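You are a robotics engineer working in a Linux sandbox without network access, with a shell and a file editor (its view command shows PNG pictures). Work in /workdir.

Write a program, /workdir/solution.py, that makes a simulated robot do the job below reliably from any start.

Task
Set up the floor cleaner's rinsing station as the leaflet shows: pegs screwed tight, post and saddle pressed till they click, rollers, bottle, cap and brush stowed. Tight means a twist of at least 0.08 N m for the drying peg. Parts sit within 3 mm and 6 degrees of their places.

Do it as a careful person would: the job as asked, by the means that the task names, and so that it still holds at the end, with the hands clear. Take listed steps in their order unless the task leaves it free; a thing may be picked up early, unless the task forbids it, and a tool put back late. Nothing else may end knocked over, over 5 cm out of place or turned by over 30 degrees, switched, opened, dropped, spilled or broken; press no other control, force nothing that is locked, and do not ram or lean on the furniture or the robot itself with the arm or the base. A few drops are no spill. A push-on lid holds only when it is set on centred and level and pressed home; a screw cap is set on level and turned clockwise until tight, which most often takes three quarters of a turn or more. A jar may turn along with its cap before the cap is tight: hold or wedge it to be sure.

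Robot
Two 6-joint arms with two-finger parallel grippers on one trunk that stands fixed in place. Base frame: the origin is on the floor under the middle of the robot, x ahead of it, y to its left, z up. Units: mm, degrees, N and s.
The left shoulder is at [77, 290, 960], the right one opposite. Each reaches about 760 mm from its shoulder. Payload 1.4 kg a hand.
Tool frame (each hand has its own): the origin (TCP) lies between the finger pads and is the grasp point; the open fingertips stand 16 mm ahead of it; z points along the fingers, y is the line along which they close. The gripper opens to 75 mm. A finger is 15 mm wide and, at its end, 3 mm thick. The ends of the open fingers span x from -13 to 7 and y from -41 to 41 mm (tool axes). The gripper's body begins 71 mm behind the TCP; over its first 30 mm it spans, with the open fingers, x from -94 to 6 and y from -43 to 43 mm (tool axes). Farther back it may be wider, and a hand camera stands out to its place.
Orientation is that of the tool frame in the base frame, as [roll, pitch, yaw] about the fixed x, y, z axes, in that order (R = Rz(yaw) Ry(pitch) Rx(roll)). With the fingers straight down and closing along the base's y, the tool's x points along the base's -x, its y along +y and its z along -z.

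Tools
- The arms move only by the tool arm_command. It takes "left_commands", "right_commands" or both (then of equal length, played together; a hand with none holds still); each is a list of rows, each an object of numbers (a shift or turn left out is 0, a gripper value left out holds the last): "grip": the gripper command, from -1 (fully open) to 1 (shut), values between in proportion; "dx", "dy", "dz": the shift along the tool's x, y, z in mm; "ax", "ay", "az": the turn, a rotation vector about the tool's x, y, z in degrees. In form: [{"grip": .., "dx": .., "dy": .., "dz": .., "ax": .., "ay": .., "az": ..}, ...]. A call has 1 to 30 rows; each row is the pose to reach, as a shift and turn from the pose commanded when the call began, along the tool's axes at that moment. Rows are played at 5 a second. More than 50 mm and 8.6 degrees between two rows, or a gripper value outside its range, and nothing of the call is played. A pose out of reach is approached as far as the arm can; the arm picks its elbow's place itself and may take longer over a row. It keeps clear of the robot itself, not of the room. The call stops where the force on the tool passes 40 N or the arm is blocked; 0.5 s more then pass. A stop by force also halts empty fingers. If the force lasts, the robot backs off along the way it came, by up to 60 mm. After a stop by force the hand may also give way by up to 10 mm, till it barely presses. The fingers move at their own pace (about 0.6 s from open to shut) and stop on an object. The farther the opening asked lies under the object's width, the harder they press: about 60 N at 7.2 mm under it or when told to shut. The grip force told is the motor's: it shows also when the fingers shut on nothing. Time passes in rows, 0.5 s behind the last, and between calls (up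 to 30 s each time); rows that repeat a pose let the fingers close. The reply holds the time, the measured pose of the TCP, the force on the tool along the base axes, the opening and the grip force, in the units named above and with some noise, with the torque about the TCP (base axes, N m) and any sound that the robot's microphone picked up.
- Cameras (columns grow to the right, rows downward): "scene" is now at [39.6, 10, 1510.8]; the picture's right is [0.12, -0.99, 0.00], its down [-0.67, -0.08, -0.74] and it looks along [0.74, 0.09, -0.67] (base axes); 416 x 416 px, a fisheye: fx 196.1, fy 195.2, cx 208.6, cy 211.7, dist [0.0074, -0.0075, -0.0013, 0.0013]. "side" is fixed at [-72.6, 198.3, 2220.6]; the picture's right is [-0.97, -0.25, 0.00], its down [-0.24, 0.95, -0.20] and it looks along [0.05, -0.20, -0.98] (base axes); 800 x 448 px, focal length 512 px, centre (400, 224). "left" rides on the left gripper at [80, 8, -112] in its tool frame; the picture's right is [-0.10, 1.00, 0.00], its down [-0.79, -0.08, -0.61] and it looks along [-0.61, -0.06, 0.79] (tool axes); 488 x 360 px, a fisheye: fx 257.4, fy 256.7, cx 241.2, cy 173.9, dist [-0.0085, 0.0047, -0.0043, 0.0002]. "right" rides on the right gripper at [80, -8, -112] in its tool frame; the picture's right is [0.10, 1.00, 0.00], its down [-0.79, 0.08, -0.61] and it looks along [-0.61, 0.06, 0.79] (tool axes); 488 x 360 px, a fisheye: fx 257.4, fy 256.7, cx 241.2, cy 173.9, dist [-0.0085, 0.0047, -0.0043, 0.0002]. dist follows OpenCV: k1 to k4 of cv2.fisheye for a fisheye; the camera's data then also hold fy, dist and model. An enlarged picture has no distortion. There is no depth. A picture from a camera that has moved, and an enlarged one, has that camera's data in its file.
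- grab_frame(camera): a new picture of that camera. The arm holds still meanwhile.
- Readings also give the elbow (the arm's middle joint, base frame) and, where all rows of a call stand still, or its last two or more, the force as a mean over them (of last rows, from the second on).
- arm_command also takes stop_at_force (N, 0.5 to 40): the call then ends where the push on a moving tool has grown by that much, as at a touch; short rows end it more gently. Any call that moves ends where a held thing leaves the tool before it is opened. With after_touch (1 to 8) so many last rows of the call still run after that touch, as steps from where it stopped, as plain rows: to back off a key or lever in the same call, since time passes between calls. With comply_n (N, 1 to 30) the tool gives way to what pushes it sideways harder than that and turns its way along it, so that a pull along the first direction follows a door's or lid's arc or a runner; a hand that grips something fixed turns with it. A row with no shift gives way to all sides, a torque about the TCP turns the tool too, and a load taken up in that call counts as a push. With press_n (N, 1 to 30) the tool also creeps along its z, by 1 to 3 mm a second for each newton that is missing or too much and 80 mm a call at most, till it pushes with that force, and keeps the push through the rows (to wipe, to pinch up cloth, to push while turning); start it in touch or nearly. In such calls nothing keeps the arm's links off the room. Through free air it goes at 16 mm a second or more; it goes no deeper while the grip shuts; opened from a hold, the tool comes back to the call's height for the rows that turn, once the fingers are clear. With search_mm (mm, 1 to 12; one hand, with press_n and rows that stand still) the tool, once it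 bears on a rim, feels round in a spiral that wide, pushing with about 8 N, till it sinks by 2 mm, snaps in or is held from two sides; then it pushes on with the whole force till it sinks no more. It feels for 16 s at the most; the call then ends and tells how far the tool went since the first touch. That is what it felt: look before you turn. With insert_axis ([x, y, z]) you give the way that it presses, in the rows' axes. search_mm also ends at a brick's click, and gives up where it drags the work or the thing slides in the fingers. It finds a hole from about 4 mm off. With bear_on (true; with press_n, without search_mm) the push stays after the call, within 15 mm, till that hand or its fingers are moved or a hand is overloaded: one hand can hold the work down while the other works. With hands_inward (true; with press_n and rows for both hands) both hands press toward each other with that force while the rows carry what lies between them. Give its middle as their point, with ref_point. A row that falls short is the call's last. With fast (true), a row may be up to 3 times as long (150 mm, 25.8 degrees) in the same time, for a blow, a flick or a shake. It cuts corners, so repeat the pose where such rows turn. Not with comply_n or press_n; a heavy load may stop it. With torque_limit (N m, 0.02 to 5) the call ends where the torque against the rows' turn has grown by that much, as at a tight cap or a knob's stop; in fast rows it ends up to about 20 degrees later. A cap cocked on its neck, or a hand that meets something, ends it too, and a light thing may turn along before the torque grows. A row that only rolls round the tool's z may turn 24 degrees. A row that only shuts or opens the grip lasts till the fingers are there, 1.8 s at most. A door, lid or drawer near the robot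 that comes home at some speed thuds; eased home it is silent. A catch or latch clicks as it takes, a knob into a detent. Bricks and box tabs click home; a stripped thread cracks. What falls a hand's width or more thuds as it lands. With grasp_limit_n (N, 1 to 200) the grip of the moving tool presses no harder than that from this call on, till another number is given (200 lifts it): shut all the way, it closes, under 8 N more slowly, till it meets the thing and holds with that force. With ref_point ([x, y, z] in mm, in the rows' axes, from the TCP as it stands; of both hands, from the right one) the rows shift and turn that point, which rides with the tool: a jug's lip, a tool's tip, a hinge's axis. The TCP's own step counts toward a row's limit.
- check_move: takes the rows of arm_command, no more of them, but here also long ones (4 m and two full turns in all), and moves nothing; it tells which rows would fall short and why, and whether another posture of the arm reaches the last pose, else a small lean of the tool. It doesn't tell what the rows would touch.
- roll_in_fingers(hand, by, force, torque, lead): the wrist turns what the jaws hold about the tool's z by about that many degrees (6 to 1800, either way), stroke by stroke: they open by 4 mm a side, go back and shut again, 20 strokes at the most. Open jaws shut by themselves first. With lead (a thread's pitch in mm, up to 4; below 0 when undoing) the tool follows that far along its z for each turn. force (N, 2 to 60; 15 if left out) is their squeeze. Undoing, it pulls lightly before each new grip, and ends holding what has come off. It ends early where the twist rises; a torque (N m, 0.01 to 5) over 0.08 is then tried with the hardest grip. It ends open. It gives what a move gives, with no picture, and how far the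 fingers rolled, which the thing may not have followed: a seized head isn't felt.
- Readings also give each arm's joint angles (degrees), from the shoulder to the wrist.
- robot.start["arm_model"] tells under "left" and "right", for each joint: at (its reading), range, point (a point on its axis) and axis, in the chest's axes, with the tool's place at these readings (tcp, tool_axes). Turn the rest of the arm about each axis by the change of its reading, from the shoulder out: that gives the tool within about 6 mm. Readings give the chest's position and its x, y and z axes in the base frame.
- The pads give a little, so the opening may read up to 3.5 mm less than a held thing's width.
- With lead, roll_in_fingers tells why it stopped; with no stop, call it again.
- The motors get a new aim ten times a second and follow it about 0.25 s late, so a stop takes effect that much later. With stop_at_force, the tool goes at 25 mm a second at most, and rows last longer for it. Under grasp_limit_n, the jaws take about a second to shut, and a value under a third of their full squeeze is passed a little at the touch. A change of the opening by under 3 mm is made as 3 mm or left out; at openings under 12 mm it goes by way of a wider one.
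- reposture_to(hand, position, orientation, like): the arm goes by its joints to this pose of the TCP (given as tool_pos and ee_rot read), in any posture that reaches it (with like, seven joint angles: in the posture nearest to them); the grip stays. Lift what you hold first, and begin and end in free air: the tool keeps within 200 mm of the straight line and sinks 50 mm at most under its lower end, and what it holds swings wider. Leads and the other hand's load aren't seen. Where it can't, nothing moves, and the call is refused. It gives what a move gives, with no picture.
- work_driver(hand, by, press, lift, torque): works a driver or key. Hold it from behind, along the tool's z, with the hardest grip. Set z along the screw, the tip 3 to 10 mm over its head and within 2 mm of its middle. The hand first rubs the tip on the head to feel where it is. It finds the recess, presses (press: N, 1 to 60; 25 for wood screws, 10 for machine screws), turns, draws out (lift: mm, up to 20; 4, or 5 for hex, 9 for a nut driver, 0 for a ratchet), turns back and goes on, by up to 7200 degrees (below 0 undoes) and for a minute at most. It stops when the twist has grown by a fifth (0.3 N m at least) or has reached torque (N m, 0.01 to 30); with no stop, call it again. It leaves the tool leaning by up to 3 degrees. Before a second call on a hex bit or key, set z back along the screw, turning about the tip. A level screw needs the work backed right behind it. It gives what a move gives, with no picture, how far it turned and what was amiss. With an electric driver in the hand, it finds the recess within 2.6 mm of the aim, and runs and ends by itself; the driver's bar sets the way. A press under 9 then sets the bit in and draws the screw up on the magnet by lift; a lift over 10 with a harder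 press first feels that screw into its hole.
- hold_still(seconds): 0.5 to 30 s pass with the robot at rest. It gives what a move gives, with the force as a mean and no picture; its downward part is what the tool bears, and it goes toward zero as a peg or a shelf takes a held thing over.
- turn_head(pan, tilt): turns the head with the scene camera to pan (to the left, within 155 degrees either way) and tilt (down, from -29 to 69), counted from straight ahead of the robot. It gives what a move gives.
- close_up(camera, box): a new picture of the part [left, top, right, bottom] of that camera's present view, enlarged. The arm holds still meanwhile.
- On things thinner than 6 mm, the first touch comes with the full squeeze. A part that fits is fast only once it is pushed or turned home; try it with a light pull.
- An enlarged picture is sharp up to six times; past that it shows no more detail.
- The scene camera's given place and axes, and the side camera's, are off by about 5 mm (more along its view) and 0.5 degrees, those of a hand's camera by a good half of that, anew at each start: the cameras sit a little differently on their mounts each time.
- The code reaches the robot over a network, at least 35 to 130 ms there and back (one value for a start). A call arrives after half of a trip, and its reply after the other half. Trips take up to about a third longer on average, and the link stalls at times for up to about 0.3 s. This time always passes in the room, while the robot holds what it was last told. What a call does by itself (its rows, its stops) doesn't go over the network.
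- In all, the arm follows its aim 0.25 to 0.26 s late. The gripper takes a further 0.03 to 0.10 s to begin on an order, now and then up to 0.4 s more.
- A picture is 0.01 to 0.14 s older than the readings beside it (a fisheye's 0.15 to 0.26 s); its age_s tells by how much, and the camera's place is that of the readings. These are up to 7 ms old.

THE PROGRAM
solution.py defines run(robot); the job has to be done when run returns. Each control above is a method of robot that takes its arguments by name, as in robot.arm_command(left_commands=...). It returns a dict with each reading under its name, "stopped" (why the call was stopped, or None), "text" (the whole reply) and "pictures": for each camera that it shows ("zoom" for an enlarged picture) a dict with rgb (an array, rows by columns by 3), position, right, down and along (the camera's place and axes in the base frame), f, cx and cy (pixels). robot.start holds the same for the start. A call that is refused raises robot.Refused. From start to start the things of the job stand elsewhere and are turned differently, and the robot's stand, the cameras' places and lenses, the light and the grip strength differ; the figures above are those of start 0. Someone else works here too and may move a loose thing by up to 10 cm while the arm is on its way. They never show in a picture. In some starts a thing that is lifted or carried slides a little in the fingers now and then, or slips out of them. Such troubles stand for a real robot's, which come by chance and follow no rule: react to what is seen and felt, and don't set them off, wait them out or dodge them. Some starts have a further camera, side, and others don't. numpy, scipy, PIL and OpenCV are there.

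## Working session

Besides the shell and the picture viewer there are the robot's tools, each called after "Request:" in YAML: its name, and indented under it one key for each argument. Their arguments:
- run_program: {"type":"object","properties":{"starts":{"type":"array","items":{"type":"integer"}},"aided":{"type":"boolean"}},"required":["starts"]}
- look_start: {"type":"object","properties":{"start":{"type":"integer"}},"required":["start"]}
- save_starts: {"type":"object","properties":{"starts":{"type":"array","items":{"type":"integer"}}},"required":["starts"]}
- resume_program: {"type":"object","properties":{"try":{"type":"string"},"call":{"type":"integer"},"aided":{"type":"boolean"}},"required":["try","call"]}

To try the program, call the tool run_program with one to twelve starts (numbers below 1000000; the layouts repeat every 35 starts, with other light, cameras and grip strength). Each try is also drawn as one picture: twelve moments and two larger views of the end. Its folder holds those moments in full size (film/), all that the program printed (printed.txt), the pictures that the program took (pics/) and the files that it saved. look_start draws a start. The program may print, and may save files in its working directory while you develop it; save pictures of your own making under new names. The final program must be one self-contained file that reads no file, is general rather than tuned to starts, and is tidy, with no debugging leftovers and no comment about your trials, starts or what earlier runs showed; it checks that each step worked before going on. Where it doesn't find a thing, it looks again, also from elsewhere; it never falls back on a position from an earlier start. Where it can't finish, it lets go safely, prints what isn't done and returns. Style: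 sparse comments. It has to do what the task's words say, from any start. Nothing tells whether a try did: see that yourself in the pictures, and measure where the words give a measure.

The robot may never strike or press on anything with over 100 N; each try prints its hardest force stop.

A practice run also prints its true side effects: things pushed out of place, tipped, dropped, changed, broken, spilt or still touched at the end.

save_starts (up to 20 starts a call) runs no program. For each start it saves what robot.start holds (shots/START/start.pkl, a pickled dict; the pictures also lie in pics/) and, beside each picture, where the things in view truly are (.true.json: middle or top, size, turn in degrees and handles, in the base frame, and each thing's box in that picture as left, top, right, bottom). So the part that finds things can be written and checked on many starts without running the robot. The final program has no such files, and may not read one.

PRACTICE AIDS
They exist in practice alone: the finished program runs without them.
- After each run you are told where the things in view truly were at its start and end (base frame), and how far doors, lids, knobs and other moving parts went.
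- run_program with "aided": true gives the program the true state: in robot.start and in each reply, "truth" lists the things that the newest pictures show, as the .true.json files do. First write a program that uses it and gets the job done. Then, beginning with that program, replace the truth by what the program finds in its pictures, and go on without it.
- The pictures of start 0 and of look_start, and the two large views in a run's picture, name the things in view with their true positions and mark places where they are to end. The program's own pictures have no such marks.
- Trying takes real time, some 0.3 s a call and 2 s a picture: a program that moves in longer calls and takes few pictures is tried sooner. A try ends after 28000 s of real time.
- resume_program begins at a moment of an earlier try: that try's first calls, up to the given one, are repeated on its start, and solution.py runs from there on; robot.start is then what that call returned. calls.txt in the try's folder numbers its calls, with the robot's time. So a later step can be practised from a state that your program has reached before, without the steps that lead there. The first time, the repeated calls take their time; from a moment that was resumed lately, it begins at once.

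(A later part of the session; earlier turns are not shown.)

```bash
cd /workdir && cat src/c_parts.py src/f_arm.py src/g_plan.py
```

```text
# ---------------------------------------------------------------- the robot's body and the kit

FULL_OPENING = 75.0
FINGER = ((-69, -93, 7, 27), (-55, -93, 7, 27), (-44, -60, 7, 21), (-29, -37.5, 7, 12.5), (-9, -25.7, 7, 6),
          (10, -12, 7, 3), (16, -4.5, 5.5, 2.7))
HAND = Shape(box(-95, 8, -45, 45, -91, -56), lathe([(30, -200), (30, -91)], x=-44))
LINKS = {1: Shape(box(-25, 25, -30, 30, -40, 300)),
         2: Shape(box(-30, 60, -33, 33, -30, 80), box(60, 215, -22, 22, 22, 82), box(215, 275, -33, 33, 33, 87)),
         3: Shape(box(0, 70, -33, 33, -47, 20), box(35, 95, -27, 27, -101, -47)),
         6: Shape(box(0, 70, -8, 8, -117, -103), box(65, 97, -20, 20, -128, -96))}


def finger_shape(opening):
    w = opening / 2
    shape = Shape(*[Solid([(x0, x1, *sorted((s * w, s * (w + thick))), 0.01, z) for z, x0, x1, thick in FINGER], steps=1)
                    for s in (1, -1)])
    shape.creases[:] = False
    return shape


def arm_balls(hand, opening):
    """Balls (x, y, z, radius) that cover the arm, by the number of the frame that carries them."""
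    rows = ((14, 2, (-4, 4)), (7, 2, (-12, -3, 5)), (-2, 2.5, (-18, -7, 4)), (-12, 4, (-24, -10, 4)),
            (-24, 6, (-30, -14, 2)), (-38, 10, (-42, -22, -1)), (-58, 15, (-80, -55, -30, -5)))
    tool = [(x, s * (opening / 2 + r), z, r) for s in (1, -1) for z, r, xs in rows for x in xs]
    tool += [(x, y, -80, 19) for x in (-80, -56, -32, -7) for y in (-32, 0, 32)]
    tool += [(-44, 0, -118, 34), (-82, 0, -103, 21), (-44, 0, -166, 44), (80, 8 * SIDE[hand], -112, 21),
             (50, 0, -110, 12), (20, 0, -108, 12)]
    return {6: np.array(tool), 3: np.array([(0, 0, 0, 48), (68, 0, -74, 46)]),
            2: np.array([(x, 0, 55, 42) for x in (70, 130, 190)])}


HAND_HULL = np.array([(-39, 0, -166, 45), (82, 0, -120, 26)] + [
    (x, s * y, z, r) for s in (1, -1) for x, y, z, r in ((-78, 48, -59, 29), (-11, 38, -55, 39), (-4, 32, 2, 26))])


def body_room(hand, q):
    """How far the hand is from the robot's shelf, and from its own shoulder and upper arm."""
    def beyond(*excess):
        return np.linalg.norm(np.maximum(excess, 0), axis=0) + np.minimum(np.max(excess, axis=0), 0)

    frames = arm_frames(hand, q)
    points = np.concatenate([apply(frames[6], HAND_HULL[:, :3]), apply(frames[3], [(70, 0, -76)])], axis=1)
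    (x, y, z), (a, b, c) = points.T, apply(inv(frames[1]), points).T
    room = np.min([beyond(x - 149, np.abs(y) - 424, z - 849), beyond(np.hypot(x - 60, np.abs(y) - 300) - 44, z - 998),
                   beyond(np.hypot(a - 21, b) - 20, -c)], axis=0)
    return (room.T - np.r_[HAND_HULL[:, 3], 38]).min(1)


TABLE, TRAY_FLOOR = 740.0, 4.0
UPRIGHT, INVERTED, ON_FACE, ON_EDGE = (turn(v) for v in (Z * 0, X * 180, X * 90, Y * 90))


class Kind:
    """A sort of thing. Grips are (height, azimuth, width, cost); entry is how deep it goes into or over its host."""

    def __init__(self, name, solids, rests=(UPRIGHT,), grips=(), squeeze=30, entry=0, fastening=None):
        self.name, self.shape, self.rests = name, Shape(*solids), rests
        self.grips, self.squeeze, self.entry, self.fastening = grips, squeeze, entry, fastening
        self.proud = {None: np.clip(entry / 4, 3, 9), 'click': 5, 'screw': 8}[fastening]
        self.round = all(solid.steps == 8 for solid in solids)
        self.turns = turn(np.arange(0, 360, 20 if self.round else 180)[:, None] * Z)

    def difference(self, A, B):
        """How far two poses lie apart, leaving aside turns that do not show."""
        points = self.shape.corners * ((0, 0, 1) if self.round else 1)
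        turns = self.turns if self.grips else self.turns[:1]
        return np.linalg.norm(apply(A @ turns, points) - apply(B, points), axis=2).max(1).min()

    def resting(self, rest, yaw, floor):
        T = turn(Z * yaw) @ rest
        return shift(*-apply(T, self.shape.middle)[:2], floor - apply(T, self.shape.corners)[:, 2].min()) @ T


TRAY = Kind('tray', [block(280, 330, 15, [(0, 0), (0, 12), (4, TRAY_FLOOR)], 'tray')])
SOCKET = Kind('socket', [lathe([(11, 0), (11, 20), (7.5, 20), (7.5, 0.1)], 'tray')])
LEAFLET = Kind('leaflet', [block(420, 3, 0, [(0, 0), (0, 300)], 'print')], (turn(X * -28),))
FOOT = Kind('station foot', [
    block(264, 216, 15.4, [(0, 4.4), (0, 15), (3, 18)], 'grey'), box(-40, 40, -40, 40, 0, 4.4),
    *[lathe([(16, 18), (16, 31.9), (8, 32), (6.4, 30.4), (6.4, 18.1)], 'pale', x, 64) for x in (-92, 92)],
    block(47, 37, 5, [(0, 18), (0, 41.7), (1.1, 41.8), (3.2, 39.7), (3.2, 18.1)], 'grey', 0, 68),
    lathe([(26.9, 18), (26.9, 35.9), (25.6, 36), (23.8, 34.2), (23.8, 18.1)], 'grey', -46, 2),
    lathe([(11.8, 18), (11.8, 50), (10.1, 50), (7.9, 47.8), (7.9, 18.1)], 'grey', 46, 2),
    block(246.8, 65, 4.8, [(0, 18), (0, 27.7), (2.7, 25), (2.7, 18.1)], 'grey', 0, -68)])
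TROUGH = Kind('rinsing trough', [block(240, 58, 5, [(1.5, 0), (0, 1.5), (0, 42), (2.8, 39.6), (2.8, 4)], 'dark')],
              (UPRIGHT, ON_FACE), [(31, 0, 58, 0)], entry=10)
PLATE = Kind('scrubbing plate', [
    block(232, 50, 3.2, [(1, 0), (0, 1), (0, 5.8)], 'teal'),
    block(30, 14, 3.5, [(0, 5.8), (0, 49.6), (2.4, 52)], 'teal')],
    (UPRIGHT,), [(42, 0, 14, 0), (42, 90, 30, 1)], entry=38)
PEG = Kind('drying peg', [lathe([(4.5, 0), (6, 1.5), (6, 12), (9, 12), (9, 88.4), (5.5, 92)], 'pale')],
           (UPRIGHT, ON_FACE), [(76, 0, 18, 0), (48, 0, 18, 3), (22, 0, 18, 4)],
           squeeze=25, entry=12, fastening='screw')
POST = Kind('parking post', [
    block(40, 30, 4.5, [(1.8, 0), (0, 1.8), (0, 111.5)], 'dark'),
    block(28, 20, 3.3, [(0, 111.5), (0, 124), (2, 126)], 'dark'),
    *[box(-8, 8, -15.05, 15.05, z - 1.15, z + 1.15) for z in (71, 79, 87)]],
    (UPRIGHT, ON_FACE, ON_EDGE),
    [(z, *across, cost) for z, cost in ((94, 0), (60, 1.5), (22, 2)) for across in ((0, 30), (90, 40))],
    squeeze=60, entry=24, fastening='click')
SADDLE = Kind('parking saddle', [
    block(39.2, 31.2, 7, [(5.7, 14.5), (5.7, 2.3), (3.4, 0), (0, 0), (0, 15)], 'teal'),
    block(56, 31, 4, [(2, 15), (0, 17), (0, 24.7)], 'teal'),
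    *[block(10, 31, 3.3, [(0, 24.7), (0, 43), (3, 46)], 'teal', x) for x in (-23, 23)]],
    (UPRIGHT, ON_FACE, ON_EDGE, INVERTED), [(20, 0, 31, 0), (30, 90, 56, 0), (4, 90, 39, 3)],
    squeeze=60, entry=14.5, fastening='click')
ROLLER = Kind('roller', [
    lathe([(10, 2.5), (12.5, 0), (25.5, 0), (25.5, 2.5)], 'teal'),
    lathe([(26, 2.5), (28, 7), (28, 132), (26, 136.5), (10, 136.5), (10, 60)], 'pile'),
    lathe([(25.5, 60), (25.5, 139), (12.5, 139), (10, 136.5), (10, 61)], 'teal')],
    (UPRIGHT, ON_FACE), [(118, 0, 56, 0), (75, 0, 56, 3), (25, 0, 56, 5)], squeeze=25, entry=80)
BOTTLE = Kind('bottle', [
    lathe([(20, 0), (23, 3), (23, 84.2), (13, 99.6)], 'label'), lathe([(13, 99.6), (13, 117.5), (11.5, 119)], 'dark')],
    (UPRIGHT, ON_FACE), [(74, 0, 46, 0), (116, 0, 26, 1), (45, 0, 46, 3), (15, 0, 46, 5)], squeeze=25, entry=18)
CAP = Kind('measuring cap', [lathe([(14, 19), (14, 2), (16, 0), (17.5, 0), (17.5, 20.5), (16, 22)], 'orange')],
           (UPRIGHT, ON_FACE, INVERTED), [(15, 0, 35, 0)], squeeze=15, entry=19)
BRUSH = Kind('brush', [lathe([(5, 0), (7, 2), (7, 93.3)], 'yellow'), lathe([(11.7, 93.3), (11.7, 134)], 'pale')],
             (UPRIGHT, ON_FACE), [(115, 0, 23, 0), (70, 0, 14, 4), (25, 0, 14, 5)], squeeze=20, entry=32)

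KIT = (TRAY, TRAY, FOOT, LEAFLET, PLATE, TROUGH, ROLLER, ROLLER, BOTTLE, POST, SADDLE, CAP, BRUSH, PEG, PEG)
SLENDER = (PEG, BRUSH)

# The leaflet's steps: the part, the step whose part takes it (0 is the foot), and its place on that host.
STEPS = {1: (TROUGH, 0, (0, -68, 18)), 2: (PLATE, 1, (0, 0, 4)), 3: (PEG, 0, (-92, 64, 20)), 4: (PEG, 0, (92, 64, 20)),
         5: (POST, 0, (0, 68, 18)), 6: (SADDLE, 5, (0, 0, 111.5)), 7: (ROLLER, 3, (0, 0, 12)),
         8: (ROLLER, 4, (0, 0, 12)), 9: (BOTTLE, 0, (-46, 2, 18)), 10: (CAP, 9, (0, 0, 100)),
         11: (BRUSH, 0, (46, 2, 18))}


@functools.cache
def station(steps):
    """The foot with the parts of these steps on it, as one sort of thing."""
    places, solids = {0: np.zeros(3)}, list(FOOT.shape.solids)
    for step, (kind, host, place) in STEPS.items():
        x, y, z = places[step] = places[host] + place
        solids += [Solid(s.sections + (x, x, y, y, 0, z), s.tint, s.steps) for s in kind.shape.solids if step in steps]
    return Kind('station', solids)


# ---------------------------------------------------------------- arms

UPWARD = np.r_[Z, 0, 0, 0]


class Trouble(Exception):
    """Something is not as expected; the job has to look again."""


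class Arm:
    """One arm. It learns from its camera how its true pose differs from its readings."""
    BASE_SPREAD = (8, 6, 4, 0.3, 0.3, 0.01)
    JOINT_SPREAD = (0.7, 0.6, 1.0, 2.5, 2.0, 2.5)
    END_SPREAD = (0.6, 0.7, 0.6, 0.3, 0.3, 0.3)

    def __init__(self, robot, hand):
        self.robot, self.hand = robot, hand
        self.errors, self.studied = np.zeros(18), np.zeros(6)
        self.covariance = np.diag(np.square(self.BASE_SPREAD + self.JOINT_SPREAD + self.END_SPREAD))
        self.base = self.end = np.eye(4)
        self.links = [Frame(np.eye(4)) for _ in range(7)]
        self.frame, self.held, self.sounds, self.mishaps = self.links[6], None, '', []
        self.read(robot.start)
        self.camera = Camera(robot, hand, robot.start['pictures'][hand], self.frame)
        self.lookout, self.parking = None, inverse(hand, tool_pose((180, 540 * SIDE[hand], 1020), 70 * SIDE[hand], 35))
        self.stay()

    def frames(self, q):
        frames = self.base @ arm_frames(self.hand, q + self.errors[6:12])
        frames[6] = frames[6] @ self.end
        return frames

    def solve(self, T):
        return inverse(self.hand, inv(self.base) @ T @ inv(self.end)) - self.errors[6:12]

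    def slack(self, q):
        """Degrees left to the nearest joint limit, to a straight elbow or, at 2 mm a degree, to the robot's body."""
        bend = q[..., 2] + min(self.errors[8], 0) - FOREARM_BEND
        slack = np.array(np.minimum(np.minimum(q - JOINT_MIN, JOINT_MAX - q).min(-1), (bend - 14) / 2))
        possible = slack > -2
        if possible.any():
            slack[possible] = np.minimum(slack[possible], body_room(self.hand, q[possible]) / 2 - 2.5)
        return slack

    @property
    def tool(self):
        return self.frame.local

    @property
    def target(self):
        return self.frames(self.goal)[6]

    @property
    def clicked(self):
        return 'snap' in self.sounds or 'click' in self.sounds

    def rates(self, places, axes):
        """The tool's step for a degree about each of these axes."""
        return np.c_[np.cross(axes, self.tool[:3, 3] - places) * math.radians(1), axes].T

    def joint_rates(self):
        frames = self.frames(self.q)[:6]
        return self.rates(frames[:, :3, 3], (frames[:, :3, :3] * JOINT_AXES[:, None]).sum(2))

    def error_rates(self):
        return np.c_[np.eye(6, 3), self.rates(ARM_BASE[self.hand], np.eye(3)), self.joint_rates(),
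                     np.kron(np.eye(2), self.tool[:3, :3])]

    def loosen(self):
        play = 0.12 * self.joint_rates()
        spread = play @ play.T + np.diag([0.3] * 3 + [0.01] * 3)
        if norm(self.q - self.studied) > 8:
            self.end = nudged(np.eye(4), self.errors[12:])
            self.place_links()
            spread += self.error_rates() @ self.covariance @ self.error_rates().T
        return self.frame.loosen(spread)

    def learn(self, spread):
        """Takes in the tool's pose as a fit has found it."""
        seen, expected = self.tool, self.frame.covariance
        if norm(self.q - self.studied) > 8:
            self.place_links()
            gain = self.covariance @ self.error_rates().T @ inv(expected)
            learnt = gain @ (expected - spread) @ gain.T
            self.errors = self.errors + gain @ gap(self.tool, seen)
            self.covariance = self.covariance - (learnt + learnt.T) / 2
            self.base = nudged(np.eye(4), self.errors[:6], ARM_BASE[self.hand])
            self.end, self.studied = nudged(np.eye(4), self.errors[12:]), self.q
        self.end = self.end @ inv(self.frames(self.q)[6]) @ seen
        self.place_links()

    def place_links(self):
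        for link, T in zip(self.links, self.frames(self.q)):
            link.local = T

    def bodies(self):
        return [Body(HAND, self.frame), Body(finger_shape(self.opening), self.frame)]

    def link_bodies(self):
        return [Body(shape, self.links[k]) for k, shape in LINKS.items()]

    def read(self, reply):
        self.reading = {key.split('_', 1)[1]: value for key, value in reply.items() if key.startswith(self.hand + '_')}
        R = Rotation.from_euler('xyz', self.reading['ee_rot'], degrees=True).as_matrix()
        self.q, self.opening = inverse(self.hand, pose(self.reading['tool_pos'], R)), self.reading['opening']
        self.wrench = np.r_[self.reading.get('mean force', self.reading['contact_force']), self.reading['ft_torque']]
        self.sounds += str(reply.get('heard', ''))
        self.place_links()

    def stay(self):
        """Aims the arm at the pose it is in, so that its aim is known."""
        self.aim = self.goal = self.q
        self.lead = self.trim = np.zeros(6)
        self.read(self.robot.reposture_to(hand=self.hand, position=list(self.reading['tool_pos']),
                                          orientation=list(self.reading['ee_rot']),
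                                          like=list(self.reading['joint angles'])))

    def command(self, rows, **options):
        opening, reply = self.opening, self.robot.arm_command(**{self.hand + '_commands': rows}, **options)
        self.read(reply)
        hindrance = reply['stopped'] or 'out of reach' in reply['text'] and 'out of reach'
        if hindrance:
            self.stay()
            raise Trouble(f'the {self.hand} arm was stopped: {hindrance}')
        if self.held and 'grip' not in rows[0] and self.opening < opening - 5:
            raise Trouble(f'the {self.held.kind.name} slid in the fingers')

    def play(self, goals):
        """One row for each set of joint angles, aimed a little ahead of the joints' friction."""
        aims = [self.aim]
        for q in goals:
            self.lead = np.clip(self.lead + 0.6 * (q - self.goal), -JOINT_LAG, JOINT_LAG)
            self.goal, aim = q, q + self.lead + self.trim
            aims += list(np.linspace(aims[-1], aim, 2 + int(self.strides(np.array([aims[-1], aim]))[0] / 40))[1:])
        for k in range(1, len(aims), 30):
            steps = inv(forward(self.hand, self.aim)) @ forward(self.hand, np.array(aims[k:k + 30]))
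            self.aim = aims[k:k + 30][-1]
            self.command([dict(zip(('dx', 'dy', 'dz', 'ax', 'ay', 'az'), map(float, gap(np.eye(4), T)))) for T in steps])

    def strides(self, path):
        """Lengths of a path's steps in mm, a degree of the tool's turn counting as five."""
        T = forward(self.hand, path)
        steps = T[1:] - T[:-1]
        swing = np.degrees(np.linalg.norm(steps[:, :3, :3], axis=(1, 2)) / math.sqrt(2))
        return np.maximum(np.linalg.norm(steps[:, :3, 3], axis=1), 5 * swing)

    def follow(self, path, pace):
        """Goes along closely spaced joint angles at so many mm a row, starting and ending gently."""
        path = np.vstack([self.goal, path])
        way = np.r_[0, np.cumsum(np.maximum(self.strides(path), 2 * np.abs(np.diff(path, axis=0)).max(1)) + 1e-9)]
        rows = np.arange(1, int(way[-1] / pace) + 3)
        marks = np.cumsum(np.minimum(np.minimum(rows, rows[::-1]), 3))
        self.play(np.array([np.interp(marks * way[-1] / marks[-1], way, joint) for joint in path.T]).T)

    def glide(self, T, pace=10):
        path = self.solve(line(self.target, T))
        if self.slack(path[-1]) < -2:
            raise Trouble(f'the {self.hand} arm does not reach far enough')
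        self.follow(path, pace)

    def settle(self, tolerance=0.7):
        """Trims the aim till the readings show the tool at its target."""
        for _ in range(4):
            if norm(gap(self.tool, self.target, at=(0, 0, 30))[:3] * (1, 1, 0.6)) < tolerance:
                return
            miss = np.clip(self.goal - self.q, -1, 1)
            self.trim = self.trim + 0.9 * miss
            self.play([self.goal])

    def press(self, newtons):
        """Aims the soft joints so that the tool bears straight down with about this force."""
        missing = yielding(self.hand, self.q, self.wrench - newtons * UPWARD)
        self.play(self.goal + np.outer([0.3, 0.6, 0.85, 1, 1, 1], missing))

    def relax(self):
        self.play(np.linspace(self.goal, self.q - self.trim, 6)[1:])

    def open(self, opening=FULL_OPENING):
        self.command([{'grip': float(1 - 2 * min(opening / FULL_OPENING, 1))}])

    def close(self, squeeze):
        self.command([{'grip': 1.0}] * 2, grasp_limit_n=float(squeeze))


# ---------------------------------------------------------------- planning

APPROACH, LIFT, HOVER = 65.0, 32.0, 22.0
CHANCE = np.random.default_rng(1)
SPIRAL = np.array([rot(Z * 60 * k) @ (1, 0, -k / 5) * min(1 + k / 4, 17 - k) for k in range(18)])


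def free_space(obstacles, points):
    flat = points.reshape(-1, 3)
    room = np.full(len(flat), 80.0)
    for body in obstacles:
        low, high = body.corners.min(0) - 75, body.corners.max(0) + 75
        near = np.flatnonzero((flat[:, 2] < high[2]) & (flat[:, 1] > low[1]) & (flat[:, 1] < high[1])
                              & (flat[:, 0] > low[0]) & (flat[:, 0] < high[0]))
        if len(near):
            room[near] = np.minimum(room[near], body.shape.distance(apply(inv(body.pose), flat[near])))
    return room.reshape(points.shape[:-1])


def room_round(arm, q, opening, obstacles, load=None):
    """The free space round each ball of the arm and round its load, for many postures."""
    frames, balls = arm.frames(q), arm_balls(arm.hand, opening)
    if load:
        outposts = apply(load.frame.local, load.shape.outposts)
        balls[6] = np.vstack([balls[6], np.c_[outposts, np.full(len(outposts), 2.0)]])
    points = np.concatenate([apply(frames[k], b[:, :3]) for k, b in balls.items()], axis=1)
    radii = np.concatenate([b[:, 3] for b in balls.values()])
    return np.minimum(free_space(obstacles, points), points[..., 2] - TABLE) - radii


def raised(arm, q, heights):
    """Postures with the tool so much higher, leant outward as far as the reach requires."""
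    T = arm.frames(q)[6]
    across = np.cross(unit((T[:3, 3] - ARM_BASE[arm.hand]) * (1, 1, 0)), Z)
    leant = rot(np.arange(0, 60, 2)[:, None] * across) @ T[:3, :3]
    postures = [q]
    for height in heights[1:]:
        options = arm.solve(pose(T[:3, 3] + Z * height, leant))
        reached = np.flatnonzero(arm.slack(options) >= min(arm.slack(q), 2))
        if not len(reached):
            break
        postures.append(options[reached[0]])
    return np.array(postures)


def route(arm, goal, obstacles):
    """The lowest way up, across and down that keeps clear of everything, as three paths of joint angles."""
    def room(path):
        return np.minimum(room_round(arm, path, arm.opening, obstacles, arm.held).min(1), body_room(arm.hand, path) - 6)

    up, down = (raised(arm, q, np.arange(0, 300, 15)) for q in (arm.goal, goal))
    up, down = (path[:np.cumprod(r > min(r[0] - 3, 2)).sum()] for path in (up, down) for r in [room(path)])
    best, best_room = None, 2.0
    for i, j in sorted(itertools.product(range(0, len(up), 2), range(0, len(down), 2)), key=lambda k: sum(k) + max(k)):
        count = 3 + int(np.abs(down[j] - up[i]).sum() / 4)
        across = np.linspace(up[i], down[j], count)
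        least = room(across).min()
        if least > best_room:
            best, best_room = (up[1:i + 1], across, down[:j][::-1]), least
        if least > min(16, count + 2):
            break
    if best is None:
        raise Trouble(f'no clear way for the {arm.hand} arm')
    return best


def opening_for(width):
    return np.minimum(width + 20, FULL_OPENING)


def grasp_table(rows):
    """Grasps by the tool's pose in the part's frame. A rolled one only serves to carry a part as it lies."""
    return np.rec.array(rows, dtype=[('tool', float, (4, 4)), ('width', float), ('cost', float), ('rolled', bool)])


@functools.cache
def grasps_of(kind):
    variants = [(0, short) for short in (0, 4, 8, 12)]
    if not kind.round:
        variants += [(s * roll, short + roll / 4) for s in (1, -1) for roll in (10, 18, 25, 32) for short in (7, 11)]
    rows = []
    for (height, azimuth, width, cost), lean in itertools.product(kind.grips, range(-180, 180, 10)):
        balls = arm_balls('left', width)[6]
        for roll, short in variants:
            tool = tool_pose((0, 0, height), azimuth, lean) @ turn(X * roll) @ shift(x=3, z=-short)
            if roll or (kind.shape.distance(apply(tool, balls[:, :3])) - balls[:, 3]).min() > -1:
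                rows.append((tool, width, cost + 0.008 * short ** 2 + abs(roll) / 6, roll != 0))
    return grasp_table(rows)


def grasp_costs(arm, kind, T, grasps, obstacles, final=False):
    """How awkward each grasp is on a part at pose T, for each of the turns in which the part looks the same."""
    tools = T @ kind.turns[:, None] @ grasps.tool
    cost, downward = np.full(tools.shape[:2], np.inf), tools[..., 2, 2] < -0.2
    tools, openings = tools[downward], np.broadcast_to(opening_for(grasps.width), cost.shape)[downward]
    stages = [arm.solve(tools @ shift(z=-back)) for back in (0, 0.4 * APPROACH, APPROACH)]
    lifted = arm.solve(shift(z=kind.entry + HOVER if final else LIFT) @ tools)
    slack = np.min([arm.slack(q) for q in stages + [lifted]], axis=0)
    effort = np.where(slack > 2, 4 * np.exp(-np.abs(slack) / 6), np.inf)
    effort += 2 * (1 + tools[:, 2, 2]) + (stages[0][:, 5] / 160) ** 2
    effort += sum(2 * np.exp(-((stages[0] - q) ** 2).sum(1) / 900) for q in arm.mishaps)
    if final and kind.fastening == 'click' and len(tools):
        effort += np.clip(3 - arm.slack(stages[0] - yielding(arm.hand, stages[0], 24 * UPWARD)) / 2, 0, 10)
    if final and kind.fastening == 'screw':
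        effort += 6 * (1 + tools[:, 2, 2])
    for q, opening in itertools.product(stages, set(openings)):
        k = np.flatnonzero(np.isfinite(effort) & (openings == opening))
        if len(k):
            room = np.sort(room_round(arm, q[k], opening, obstacles), axis=1)[:, :12]
            effort[k] += np.where(room[:, 0] > 1.5, 4 * np.exp(-np.abs(room) / 4).mean(1), np.inf)
    cost[downward] = effort
    return cost


class Stop:
    """A pose on a part's way, with what it costs each arm to hold the part there."""

    def __init__(self, arms, kind, grasps, T, obstacles, final=False):
        self.pose, self.kind, self.grasps, self.final, self.costs = T, kind, grasps, final, {}
        for arm in arms:
            cost = grasp_costs(arm, kind, T, grasps, obstacles + [Thing(kind, T)], final)
            if final and kind.fastening == 'screw':
                cost = (np.roll(cost, 1, axis=0) + cost + np.roll(cost, -1, axis=0)) / 3
            self.costs[arm] = cost.min(0), cost.argmin(0)

    def move_to(self, other):
        """The cost, arm and grasp of the best single move from here to the other stop."""
        firm = other.final and bool(self.kind.fastening) or self.pose[2, :3] @ other.pose[2, :3] < 0.95
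        own = np.where(self.grasps.rolled & firm, np.inf, self.grasps.cost)
        totals = {arm: own + costs + other.costs[arm][0] for arm, (costs, _) in self.costs.items()}
        arm = min(totals, key=lambda arm: totals[arm].min())
        k = np.argmin(totals[arm])
        grasp = self.grasps[[k]][0]
        grasp.tool = self.kind.turns[self.costs[arm][1][k]] @ grasp.tool
        return totals[arm][k] + (0 if other.final else 3), arm, grasp


def free_spots(part, tabletop, obstacles):
    """Poses on the trays and the table in which the part can be set down, upright or lying as it does."""
    kind, up = part.kind, part.pose[2, :3]
    if kind.round and abs(up[2]) < 0.7:
        face = unit(up * (1, 1, 0))
    else:
        face = np.sign(up) * (np.abs(up) == np.abs(up).max())
    rests = [ON_FACE if kind in SLENDER else UPRIGHT]
    if face[2] < 0.5:
        rests.append(pose(R=Rotation.align_vectors([Z], [face])[0].as_matrix()))
    if face[2] < -0.5:
        rests.append(ON_FACE)
    places = np.array(list(itertools.product(range(240, 601, 20), range(-540, 541, 20), [TABLE])))
    loose = [thing for thing in obstacles if thing.kind is not TRAY]
    floors = [(tray.pose, tray.shape.high[:2], TRAY_FLOOR, loose) for tray in obstacles if tray not in loose]
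    floors.append((shift(*tabletop.mean(0)), TABLETOP / 2 - 40, 0, obstacles))
    for (floor, half, height, others), rest in itertools.product(floors, rests):
        here = places[within((-half, half), apply(inv(floor), places)) & (free_space(others, places + Z * 10) > 14)]
        for yaw in range(0, 360 if abs(rest[2, 2]) < 0.5 else 1 if kind.round else 180, 30) if len(here) else ():
            T = pose(here) @ kind.resting(rest, yaw, height)
            outposts = apply(T, kind.shape.outposts)
            to_rim = (half - np.abs(apply(inv(floor), outposts)[..., :2])).min((1, 2))
            room = np.minimum(free_space(others, outposts).min(1), 2 * to_rim - 15)
            for favourite in ((370, 0), (370, floor[1, 3] if height else part.middle[1])):
                merit = np.minimum(room, 50) - np.linalg.norm(here[:, :2] - favourite, axis=1) / 3
                k = np.argmax(np.where(room > 14, merit, -np.inf))
                if room[k] > 14:
                    yield T[k]


def next_move(arms, part, seat, tabletop, obstacles):
    """The arm, the grasp and, unless the part can go straight to its seat, the spot to set it down on."""
    def ends(grasps):
        return Stop(arms, part.kind, grasps, part.pose, obstacles), Stop(arms, part.kind, grasps, seat, obstacles, True)

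    every = grasps_of(part.kind)
    start, end = ends(every)
    best = *start.move_to(end), None
    useful = np.isfinite([costs for stop in (start, end) for costs, _ in stop.costs.values()]).any(0)
    for grasps, enough in ((every[useful], 9), (every[useful | ~every.rolled], 25)):
        if best[0] < enough or not len(grasps):
            break
        start, end = ends(grasps)
        stops = [Stop(arms, part.kind, grasps, T, obstacles) for T in free_spots(part, tabletop, obstacles)]
        onward = {stop: stop.move_to(end)[0] for stop in stops}
        handy = sorted(stops, key=onward.get)[:12]
        for stop in stops:
            cost, arm, grasp = start.move_to(stop)
            if cost < best[0]:
                cost += min([onward[stop]] + [stop.move_to(other)[0] + onward[other] for other in handy])
            if cost < best[0]:
                best = cost, arm, grasp, stop.pose
    if not np.isfinite(best[0]):
        raise Trouble(f'no way to take the {part.kind.name} to its place')
    return best[1:]


def viewpoints(arm, point, obstacles, near, far):
    """Many free postures from which the hand camera sees a point."""
    azimuth, lean, roll, distance = CHANCE.uniform((-90, -25, -25, near), (90, 50, 25, far), (3000, 4)).T[..., None]
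    azimuth += heading(point - ARM_BASE[arm.hand])
    tools = turn(Z * azimuth) @ turn(Y * -lean) @ pose(R=DOWN) @ turn(X * roll)
    tools[:, :3, 3] = point - (tools @ arm.camera.frame.local @ pose(distance * unit((0, -0.3, 1))))[:, :3, 3]
    q = arm.solve(tools)
    q = q[(arm.slack(q) > 4) & (tools[:, 0, 3] > 200) & (tools[:, 2, 3] > TABLE + 180)]
    return q[room_round(arm, q, FULL_OPENING, obstacles).min(1) > 25]


def varied(postures, count):
    chosen, apart = [], np.full(len(postures), np.inf)
    for _ in range(min(count, len(postures))):
        chosen.append(postures[np.argmax(apart)])
        apart = np.minimum(apart, np.linalg.norm((postures - chosen[-1]) * (2, 1, 1, 1, 1, 0.5), axis=1))
    return sorted(chosen, key=lambda q: q[5])


def lookout(arm, point, obstacles):
    """A posture well aside from which the idle arm watches the other one work."""
    q = viewpoints(arm, point, obstacles, 400, 560)
    tools = arm.frames(q)[6]
    aside = (SIDE[arm.hand] * (apply(tools, arm_balls(arm.hand, FULL_OPENING)[6][:, :3]) - point)[..., 1]).min(1)
    merit = np.minimum(aside, 270) - 0.2 * np.abs(tools[:, 0, 3] - point[0]) - 0.2 * np.abs(tools[:, 2, 3] - 1000)
    return q[np.argmax(merit)] if len(q) and aside[np.argmax(merit)] > 230 else arm.parking
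```

```bash
cd /workdir && cat src/h_job.py
```

```text
# ---------------------------------------------------------------- the job

STEADY = (1.5, 1.5, 0.01, 0.01, 0.01, 0.7)
MOUNTED = (0.5, 0.5, 0.4, 0.2, 0.2, 0.3)
RELEASED = (2, 2, 4, 2, 2, 2)
GRIPPED = (1.2, 0.7, 1.2, 0.7, 1.2, 1)
SLID = (6, 1.5, 8, 4, 8, 3)
SWUNG = (10, 1.5, 14, 5, 25, 4)
IN_HAND = (GRIPPED, SLID, SWUNG)
ATTEMPTS = 6
PITCH, FIRM_STROKES = 2.0, 3
GAZES = ((0, 60), (0, 53), (-8, 65), (8, 60))
SQUARE = np.array(list(itertools.product((-1, 1), (-1, 1), [0])))


class Job:
    def __init__(self, robot):
        self.robot, self.arms = robot, [Arm(robot, hand) for hand in SIDE]
        self.kit, self.things = [Thing(kind) for kind in KIT], []
        self.foot = self.kit[KIT.index(FOOT)]
        self.placed, self.failures = {0: self.foot}, collections.Counter()
        self.doubtful = {thing for thing in self.kit if thing.kind.grips}
        self.scene = self.tabletop = self.origin = None

    def all(self, kind):
        return [thing for thing in self.things if thing.kind is kind]

    def others(self, part):
        return [thing for thing in self.things if not part or part.frame not in thing.frame.chain()]

    def undone(self):
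        return [step for step in STEPS if step not in self.placed]

    def seat(self, step):
        _, host, place = STEPS[step]
        return Frame(pose(place), self.placed[host].frame)

    def partner(self, arm):
        return self.arms[1 - self.arms.index(arm)]

    # ---- looking

    def limbs(self, view):
        return [body for arm in self.arms
                for body in arm.bodies() + (arm.link_bodies() if view.frame is not arm.camera.frame else [])]

    def look(self, arm, part, spreads, hosts=(), around=None):
        """Measures a part, its hosts and the hands together. Of several spreads, a wider one has to fit clearly better."""
        points = part.corners if around is None else np.vstack([part.corners, around + 60 * SQUARE])
        watchers = [other for other in self.arms
                    if other is not arm and self.foot in hosts and norm(other.goal - other.parking) > 3]
        views = [camera.view(points) for camera in (arm.camera, self.scene, *(other.camera for other in watchers))]
        believed = part.frame.local

        def attempt(start, spread):
            part.frame.local = start
            pivot = inv(start)[:3, 3] if part is arm.held else part.shape.middle
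            fit = Fit([part.frame.loosen(spread, pivot)] + [each.loosen() for each in (arm, *watchers)]
                      + [host.frame.loosen(MOUNTED if host.frame.parent else STEADY) for host in hosts])
            for thing in (*hosts, part):
                fit.add(thing, [(view, self.things + self.limbs(view)) for view in views])
            results[fit] = {frame: frame.local for frame in fit.frames}
            for frame in fit.frames:
                frame.local = believed if frame is part.frame else frame.prior
            return fit

        results = {}
        fit = functools.reduce(lambda best, wider: wider if wider.cost < best.cost - 4 else best,
                               [attempt(believed, spread) for spread in spreads])
        if part is arm.held and fit.support(part) < 0.52:
            slid = max((attempt(turn(Y * swing) @ believed @ shift(z=-sink), SWUNG)
                        for sink in (0, 25, 50) for swing in (-60, -20, 20, 60)), key=lambda fit: fit.support(part))
            fit = slid if slid.support(part) > max(0.48, fit.support(part) + 0.1) else fit
        self.last_fit = fit, views  # DEV
        if fit.support(part) < 0.35 or self.foot in hosts and max(fit.support(host) for host in hosts) < 0.3:
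            return False
        for frame, local in results[fit].items():
            frame.local = local
        for each in (arm, *watchers):
            each.learn(fit.spread(each.frame))
        return True

    def calibrate(self, arm):
        """Finds the hand camera's seat from the fingertips, and the arm's errors from views of the foot."""
        arm.open()
        view = arm.camera.view(apply(arm.tool, [(-10, -45, 0), (-10, 45, 0)]), 8)
        hand, fingers = arm.bodies()
        Fit([arm.camera.frame.loosen((2.5, 2.5, 3.5, 0.3, 0.3, 0.3))]).add(fingers, [(view, [hand])])
        for q in varied(viewpoints(arm, self.foot.middle, self.things, 240, 360), 7):
            self.travel(arm, q)
            self.look(arm, self.foot, [STEADY])
        arm.lookout = lookout(arm, self.foot.middle + Z * 50, self.things)
        self.travel(arm, arm.parking)

    def get_bearings(self):
        """Finds the table and the kit, and squares the head's camera and the arms with them."""
        for pan, tilt in GAZES:
            self.robot.turn_head(pan=pan, tilt=tilt)
            self.scene = Camera(self.robot, 'scene', self.robot.grab_frame(camera='scene')['pictures']['scene'])
            view = self.scene.mosaic()
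            self.tabletop, self.things = find_tabletop(view), []
            self.pick_out(Evidence(view, self.tabletop, self.limbs(view)))
            if all(thing in self.things for thing in self.kit if not thing.kind.grips):
                break
        self.require(self.foot)
        landmarks = [thing for thing in self.things if thing.kind in (FOOT, PLATE, TROUGH, ROLLER, BOTTLE)]
        fit = Fit([view.frame.loosen((0.01, 0.01, 6, 0.5, 0.5, 0.01))]
                  + [thing.frame.loosen((20, 20, 0.2, 0.1, 0.1, 2)) for thing in landmarks])
        for thing in landmarks:
            fit.add(thing, [(view, self.things)], roam=False)
        self.things = landmarks
        self.pick_out(Evidence(view, self.tabletop, self.limbs(view)))
        for arm in self.arms:
            self.calibrate(arm)

    def require(self, thing):
        if thing not in self.things:
            raise Trouble(f'cannot find the {thing.kind.name}')

    def appearance(self, thing):
        return station(frozenset(self.placed)) if thing is self.foot else thing.kind

    def hints(self, thing):
        """Poses worth checking besides those that the pictures suggest: where it last was, and its seats."""
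        seats = [self.seat(step).world for step in self.undone()
                 if STEPS[step][0] is thing.kind and self.placed.get(STEPS[step][1]) in self.things]
        return seats + ([] if thing.pose is None else [thing.pose])

    def pick_out(self, overview):
        """Looks for all missing things in the head's view."""
        for thing in self.kit:
            if thing not in self.things:
                match = find(self.appearance(thing), [overview], self.others(thing), self.hints(thing))
                if match.merit > 0.5 and match.colour > (0.03 if thing.kind.grips else 0.15):
                    thing.frame.local = match.pose
                    self.things.append(thing)

    def peek(self, point, reach, obstacles):
        """A free hand's view of a place, from another side than the head's."""
        def merit(option):
            arm, q = option
            eye = (arm.frames(q)[6] @ arm.camera.frame.local)[:3, 3]
            parallax = angle_between(eye - point, self.scene.frame.world[:3, 3] - point)
            return unhidden(eye, point + 12 * SQUARE, obstacles).mean() + min(parallax, 45) / 60 - norm(q - arm.q) / 400

        busy = [body for arm in self.arms if arm.held for body in arm.bodies() + arm.link_bodies()]
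        options = [(arm, q) for arm in self.arms if not arm.held
                   for q in viewpoints(arm, point, self.things + busy, 220, 380)[:12]]
        if not options:
            return []
        arm, q = max(options, key=merit)
        if not self.partner(arm).held:
            self.travel(self.partner(arm), self.partner(arm).parking)
        self.travel(arm, q)
        view = arm.camera.view(point + reach * SQUARE)
        limbs, view.frame = self.limbs(view), Frame(view.frame.world)
        return [Evidence(view, self.tabletop, limbs)]

    def inspect(self, part, overview, last):
        """Makes sure of a part with a hand's camera. If it is not where it seemed to be, searches the table."""
        others, hints = self.others(part), self.hints(part)
        places = [(part.middle, 30 + part.shape.size / 2)] * 2 if part in self.things else []
        around = [last, self.foot.middle, *(tray.middle for tray in self.all(TRAY)), *(self.foot.middle + 130 * SQUARE)]
        for point, reach in places + [(np.r_[p[:2], TABLE + 30], 130) for p in around]:
            match = find(part.kind, self.peek(point, reach, others) + [overview], others, hints)
            expected = any(part.kind.difference(match.pose, T) < 5 for T in hints)
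            if match.merit > 0.45 and match.colour > 0.05 and match.support > 0.42 or expected and match.support > 0.58:
                part.frame.local, self.things = match.pose, others + [part]
                self.doubtful.remove(part)
                return
        self.things = others

    def note_sockets(self):
        """Slender parts that stand on a tray do so in sockets, which stay behind as obstacles."""
        for part, tray in itertools.product(self.things, self.all(TRAY)):
            base = part.pose[:3, 3]
            if (part.kind in SLENDER and part.pose[2, 2] > 0.95 and tray.shape.distance(apply(inv(tray.pose), [base])) < 6
                    and all(norm(socket.pose[:3, 3] - base) > 10 for socket in self.all(SOCKET))):
                self.things.append(Thing(SOCKET, pose(base)))
                self.things[-1].frame.attach(tray.frame)

    def survey(self):
        """Checks that all things are where they were, and finds those that are not."""
        view = self.scene.mosaic()
        overview = Evidence(view, self.tabletop, self.limbs(view))
        movable = [thing for thing in self.kit if not thing.fast and all(arm.held is not thing for arm in self.arms)]
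        last = {thing: (self.foot if thing.pose is None else thing).middle for thing in movable}
        for group in ([t for t in movable if not t.kind.grips], [t for t in movable if t.kind.grips]):
            for thing in group:
                if thing in self.things and (thing in self.doubtful or not self.confirm(thing, overview)):
                    self.forget(thing)
            self.pick_out(overview)
            self.require(self.foot)
        for part in sorted(self.doubtful.intersection(movable), key=lambda part: last[part][1]):
            self.inspect(part, overview, last[part])
        self.note_sockets()

    def confirm(self, thing, overview):
        match = appraise(self.appearance(thing), thing.pose, [overview.given(self.others(thing))], STEADY)
        return match.seen < 0.35 or match.support + min(match.colour, 0) > 0.3

    def forget(self, thing):
        self.things.remove(thing)
        if thing.kind.grips:
            thing.frame.attach(None)
            self.doubtful.add(thing)
            self.placed = {step: part for step, part in self.placed.items() if part is not thing}

    # ---- moving

    def travel(self, arm, goal):
        if norm(arm.goal - goal) > 0.5:
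            other = self.partner(arm)
            obstacles = self.others(arm.held) + other.bodies() + other.link_bodies()
            for path, pace in zip(route(arm, goal, obstacles), (15, 22, 8) if arm.held else (25, 30, 15)):
                if len(path):
                    arm.follow(path, pace)

    def reach(self, arm, T):
        """Takes one hand to a pose, and the other to its lookout or out of the way."""
        other = self.partner(arm)
        here, there = (SIDE[other.hand] * (p[1, 3] - self.foot.middle[1]) > 125 for p in (arm.tool, T))
        self.travel(other, other.parking if here or there else other.lookout)
        self.travel(arm, arm.solve(T))
        self.travel(other, other.parking if there else other.lookout)

    def grip(self, arm, part, grasp):
        arm.open(opening_for(grasp.width))
        self.reach(arm, part.pose @ grasp.tool @ shift(z=-APPROACH))
        if not self.look(arm, part, [STANDING, LEANING]):
            raise Trouble(f'the {part.kind.name} is not where it was')
        for back in (0.85 * APPROACH, 0):
            arm.glide(part.pose @ grasp.tool @ shift(z=-back))
            arm.settle(1.0)
        arm.close(part.kind.squeeze)
        if not -6 < arm.opening - grasp.width < (12 if grasp.rolled else 4):
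            raise Trouble(f'the fingers missed the {part.kind.name}')
        arm.held, arm.sounds, self.origin = part, '', part.pose
        part.frame.attach(arm.frame)
        part.frame.local = shift(y=(inv(grasp.tool) - part.frame.local)[1, 3]) @ part.frame.local

    def let_go(self, arm):
        if arm.held:
            arm.held.frame.attach(None)
            arm.held = None
        arm.open(opening_for(arm.opening))
        path = arm.solve(line(arm.target, arm.target @ shift(z=-APPROACH)))
        arm.follow(path[:np.cumprod(arm.slack(path) > -2).sum()], 15)
        arm.trim = np.zeros(6)

    def holding_costs(self, arm, T, final=False):
        grasp = grasp_table([(inv(arm.held.frame.local), arm.opening, 0, False)])
        return grasp_costs(arm, arm.held.kind, T, grasp, self.others(arm.held), final)[:, 0]

    def spare_spot(self, arm):
        """Where the held part can go for the time being: back where it came from, or else on a free spot."""
        spots = [self.origin, *free_spots(arm.held, self.tabletop, self.others(arm.held))]
        return min(spots, key=lambda T: self.holding_costs(arm, T).min() + 2 * (T is not self.origin))

    def hover(self, arm, seat, final=False):
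        """Carries the held part over a seat. Gives the tool's pose as a function of the part's height above it."""
        part, costs = arm.held, self.holding_costs(arm, seat.world, final)
        q = arm.solve(seat.world @ part.kind.turns @ inv(part.frame.local))
        margin = np.minimum(arm.slack(q), room_round(arm, q, arm.opening + 6, self.others(part)).min(1))
        if margin.max() < -1:
            raise Trouble(f'the {part.kind.name} lies awkwardly in the fingers')
        spin = part.kind.turns[np.argmin(np.minimum(costs, 100 - margin))]

        def above(level):
            return shift(z=level) @ seat.world @ spin @ inv(part.frame.local)

        self.reach(arm, above(part.kind.entry + HOVER if final else LIFT))
        return above

    def set_down(self, arm, spot):
        part, trays = arm.held, [tray for tray in self.all(TRAY) if norm(tray.middle - spot[:3, 3]) < 250]
        above = self.hover(arm, Frame(spot))
        for level in (LIFT, 22):
            arm.glide(above(level), 6)
            arm.settle(1.0)
            self.look(arm, part, IN_HAND, trays, apply(spot, part.shape.middle))
        arm.glide(above(-2), 4)
        if part.kind in SLENDER and part.pose[2, 3] > spot[2, 3] + 8:
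            arm.play(arm.solve(pose(SPIRAL) @ above(-2)))
        self.let_go(arm)
        part.frame.local = spot
        if not self.look(arm, part, [STANDING]):
            raise Trouble(f'the {part.kind.name} did not stay where it was put')

    def insert(self, arm, seat, hosts):
        """Lines the held part up by sight and lets it down, circling a little where it catches."""
        part, entry = arm.held, arm.held.kind.entry
        above = self.hover(arm, seat, final=True)

        def caught(level):
            return not arm.clicked and part.pose[2, 3] - seat.world[2, 3] > max(level + 3, part.kind.proud)

        for _ in range(3):
            for level in (entry + HOVER, entry + 6):
                arm.glide(above(level), 6)
                arm.settle(1.0)
                if not self.look(arm, part, IN_HAND, hosts, seat.world[:3, 3]):
                    raise Trouble(f'cannot line up the {part.kind.name}')
            arm.glide(above(entry + 2), 3)
            arm.settle(0.6)
            for level in (entry - 10, -3):
                arm.glide(above(level), 4)
                print('   level', level, 'height %.1f' % (part.pose - seat.world)[2, 3], gap(arm.target, arm.tool)[:2], arm.wrench[:3])  # DEV
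                if caught(level):
                    arm.play(arm.solve(pose(SPIRAL) @ above(level)))
                    print('   wiggled, height %.1f' % (part.pose - seat.world)[2, 3])  # DEV
                if caught(level):
                    break
            else:
                return
        arm.glide(above(entry + HOVER), 6)
        raise Trouble(f'the {part.kind.name} does not go in')

    def press_home(self, arm, most):
        with contextlib.suppress(Trouble):
            for newtons in (6, 11, 16, *range(20, most + 1, 3)):
                if not arm.clicked:
                    arm.press(newtons)
                    print('   press', newtons, arm.wrench[:3], gap(arm.tool, arm.target).round(), arm.sounds)  # DEV
            arm.relax()
        return arm.clicked

    def screw_home(self, arm, seat):
        """Turns the part clockwise stroke by stroke, till it has held against the fingers several times."""
        part, width, start, axis = arm.held, arm.opening, arm.tool, seat.world[:3, 3]

        def orbit(angles, drop=0.0):
            return arm.solve(pose(axis - Z * drop) @ turn(np.outer(angles, Z)) @ pose(-axis) @ start)

        def limit(angles):
            q = orbit(angles)
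            free = (arm.slack(q) > 2) & (room_round(arm, q, width + 14, self.others(part)).min(1) > 3)
            return angles[max(np.cumprod(free).sum() - 1, 0)]

        first, last = limit(np.arange(0, 61, 5)), limit(np.arange(0, -61, -5))
        angle, end, firm, resisted, to_go = 0, last, False, 0, 360 * (part.pose[2, 3] - axis[2]) / PITCH
        while first > last and to_go > -900:
            arm.follow(orbit(np.linspace(angle, end, 20), 4), 28)
            to_go -= angle - end
            twist = (arm.wrench[3:] + np.cross(arm.tool[:3, 3] - axis, arm.wrench[:3]) / 1000)[2]
            strain = twist + 0.15 * gap(arm.target, arm.tool)[5]
            resisted += firm and strain > 0.3
            print('   stroke %.0f' % to_go, firm, resisted, 'twist %.2f %.2f' % (twist, strain), gap(arm.target, arm.tool).round(1), arm.wrench[:3], arm.opening, arm.reading['grip_force'], arm.sounds)  # DEV
            if resisted == FIRM_STROKES:
                break
            # Firm strokes are kept short, or the fingers would roll off a peg that no longer turns.
            firm = to_go < -180 or to_go < 270 and strain > 0.19
            angle = min(first, max(last + 30, 15)) if firm else first
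            arm.open(width + 14)
            arm.follow(orbit(np.linspace(end, angle, 20)), 38)
            end = max(last, angle - 30) if firm else last
            arm.settle(1.0)
            arm.close(40 if firm else 15)
            if abs(arm.opening - width) > 2:
                raise Trouble(f'lost hold of the {part.kind.name}')
        part.frame.local = inv(arm.tool) @ seat.world
        return resisted == FIRM_STROKES

    # ---- the steps

    def fetch(self, part, seat):
        """Takes a part up in a grasp that serves its seat, setting it down on the way to change grasp if need be."""
        for _ in range(5):
            arm, grasp, spot = next_move(self.arms, part, seat.world, self.tabletop, self.others(part))
            self.grip(arm, part, grasp)
            if spot is None:
                return arm
            arm.glide(shift(z=LIFT) @ arm.target, 6)
            self.set_down(arm, spot)
        raise Trouble(f'no good grasp on the {part.kind.name}')

    def mount(self, step):
        kind, host, _ = STEPS[step]
        seat, hosts = self.seat(step), [self.foot] + ([self.placed[host]] if host else [])
        loose = [thing for thing in self.all(kind) if thing not in self.placed.values()]
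        if not loose:
            raise Trouble(f'cannot find the {kind.name}')
        arm = next((arm for arm in self.arms if arm.held), None)
        part = arm.held if arm else min(loose, key=lambda t: (not sits(t, seat, kind.proud), t.middle[0]))
        if part.kind is not kind:
            raise Trouble(f'the {kind.name} comes before the {part.kind.name}')
        if arm or kind.fastening or not sits(part, seat):
            self.doubtful.add(part)
            if not arm:
                arm = self.fetch(part, seat)
                if not sits(part, seat, kind.proud):
                    arm.glide(shift(z=LIFT) @ arm.target, 6)
            if not sits(part, seat, kind.proud):
                self.insert(arm, seat, hosts)
            self.secure(arm, seat, hosts, self.failures[step])
            self.doubtful.remove(part)
        part.frame.local = seat.world
        part.frame.attach(self.foot.frame)
        self.placed[step] = part

    def secure(self, arm, seat, hosts, attempt):
        """Fastens the held part if it needs that, lets go of it and checks that it is home."""
        part, fastening = arm.held, arm.held.kind.fastening
        try:
            clicked = fastening == 'click' and self.press_home(arm, min(23 + 6 * attempt, 32))
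            tight = fastening == 'screw' and self.screw_home(arm, seat)
        finally:
            self.let_go(arm)
        home = self.look(arm, part, [RELEASED], hosts, seat.world[:3, 3]) and sits(part, seat)
        print('   SEATED', part.kind.name, clicked or tight, (inv(seat.world) @ part.pose)[:3, 3], part.pose[:2, 2] * 57.3)  # DEV
        if not (clicked or home and (tight or not fastening)):
            raise Trouble(f'the {part.kind.name} is not home yet')
        part.fast = clicked or tight

    def withdraw(self, put_back):
        """Takes the hands out of the work. One that still holds its part waits over where it took it."""
        for arm in sorted(self.arms, key=lambda arm: not arm.held):
            if arm.held:
                arm.relax()
                arm.close(arm.held.kind.squeeze)
            if arm.held and arm.opening > 3:
                self.look(arm, arm.held, IN_HAND)
                if not put_back:
                    self.hover(arm, Frame(self.spare_spot(arm)))
                    continue
                self.set_down(arm, self.spare_spot(arm))
            if arm.held or arm.opening < 3 or room_round(arm, arm.q[None], arm.opening, self.things).min() < 12:
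                self.let_go(arm)
            self.travel(arm, arm.parking)

    def work(self):
        while max(self.failures.values(), default=0) < ATTEMPTS:
            step = min(self.undone(), default=None)
            try:
                self.withdraw(put_back=self.failures[step] % 2 == 0)
                if any(arm.lookout is None for arm in self.arms):
                    self.get_bearings()
                self.survey()
                if not self.undone():
                    return
                if self.undone()[0] != step:
                    step = self.undone()[0]
                    self.failures[step] += 1
                print('STEP', step, STEPS[step][0].name, self.robot.n)  # DEV
                self.mount(step)
                for arm in self.arms:
                    arm.mishaps.clear()
            except (Trouble, self.robot.Refused) as trouble:
                print('Looking again:', trouble)
                self.failures[step] += 1
                for arm in self.arms:
                    arm.mishaps.append(arm.q)

    def clear_hands(self):
        """Puts back what is still held, or else lowers it on to what lies beneath, and parks the arms."""
        with contextlib.suppress(Trouble, self.robot.Refused):
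            return self.withdraw(put_back=True)
        for arm in self.arms:
            with contextlib.suppress(Trouble, self.robot.Refused):
                if arm.held:
                    drop = Relief(self.others(arm.held)).clearance(arm.held.shape, arm.held.pose)
                    arm.glide(shift(z=-drop) @ arm.target, 6)
            with contextlib.suppress(Trouble, self.robot.Refused):
                self.let_go(arm)
                self.travel(arm, arm.parking)


def sits(part, seat, proud=2.5):
    """Whether a part is in its seat, standing no more than so much proud of it."""
    x, y, z = apply(inv(seat.world), part.pose[:3, 3])
    askew = 0 if part.kind.round else min(angle_between(part.pose[:3, 0], s * seat.world[:3, 0]) for s in (1, -1))
    return math.hypot(x, y) < 5.5 and -4 < z < proud and max(askew, angle_between(part.pose[:3, 2], Z)) < 5


def run(robot):
    job = Job(robot)
    try:
        job.work()
    finally:
        job.clear_hands()
    undone = ', '.join(STEPS[step][0].name for step in job.undone())
    print(f'Not done: {undone}' if undone else 'The rinsing station is set up.')
```

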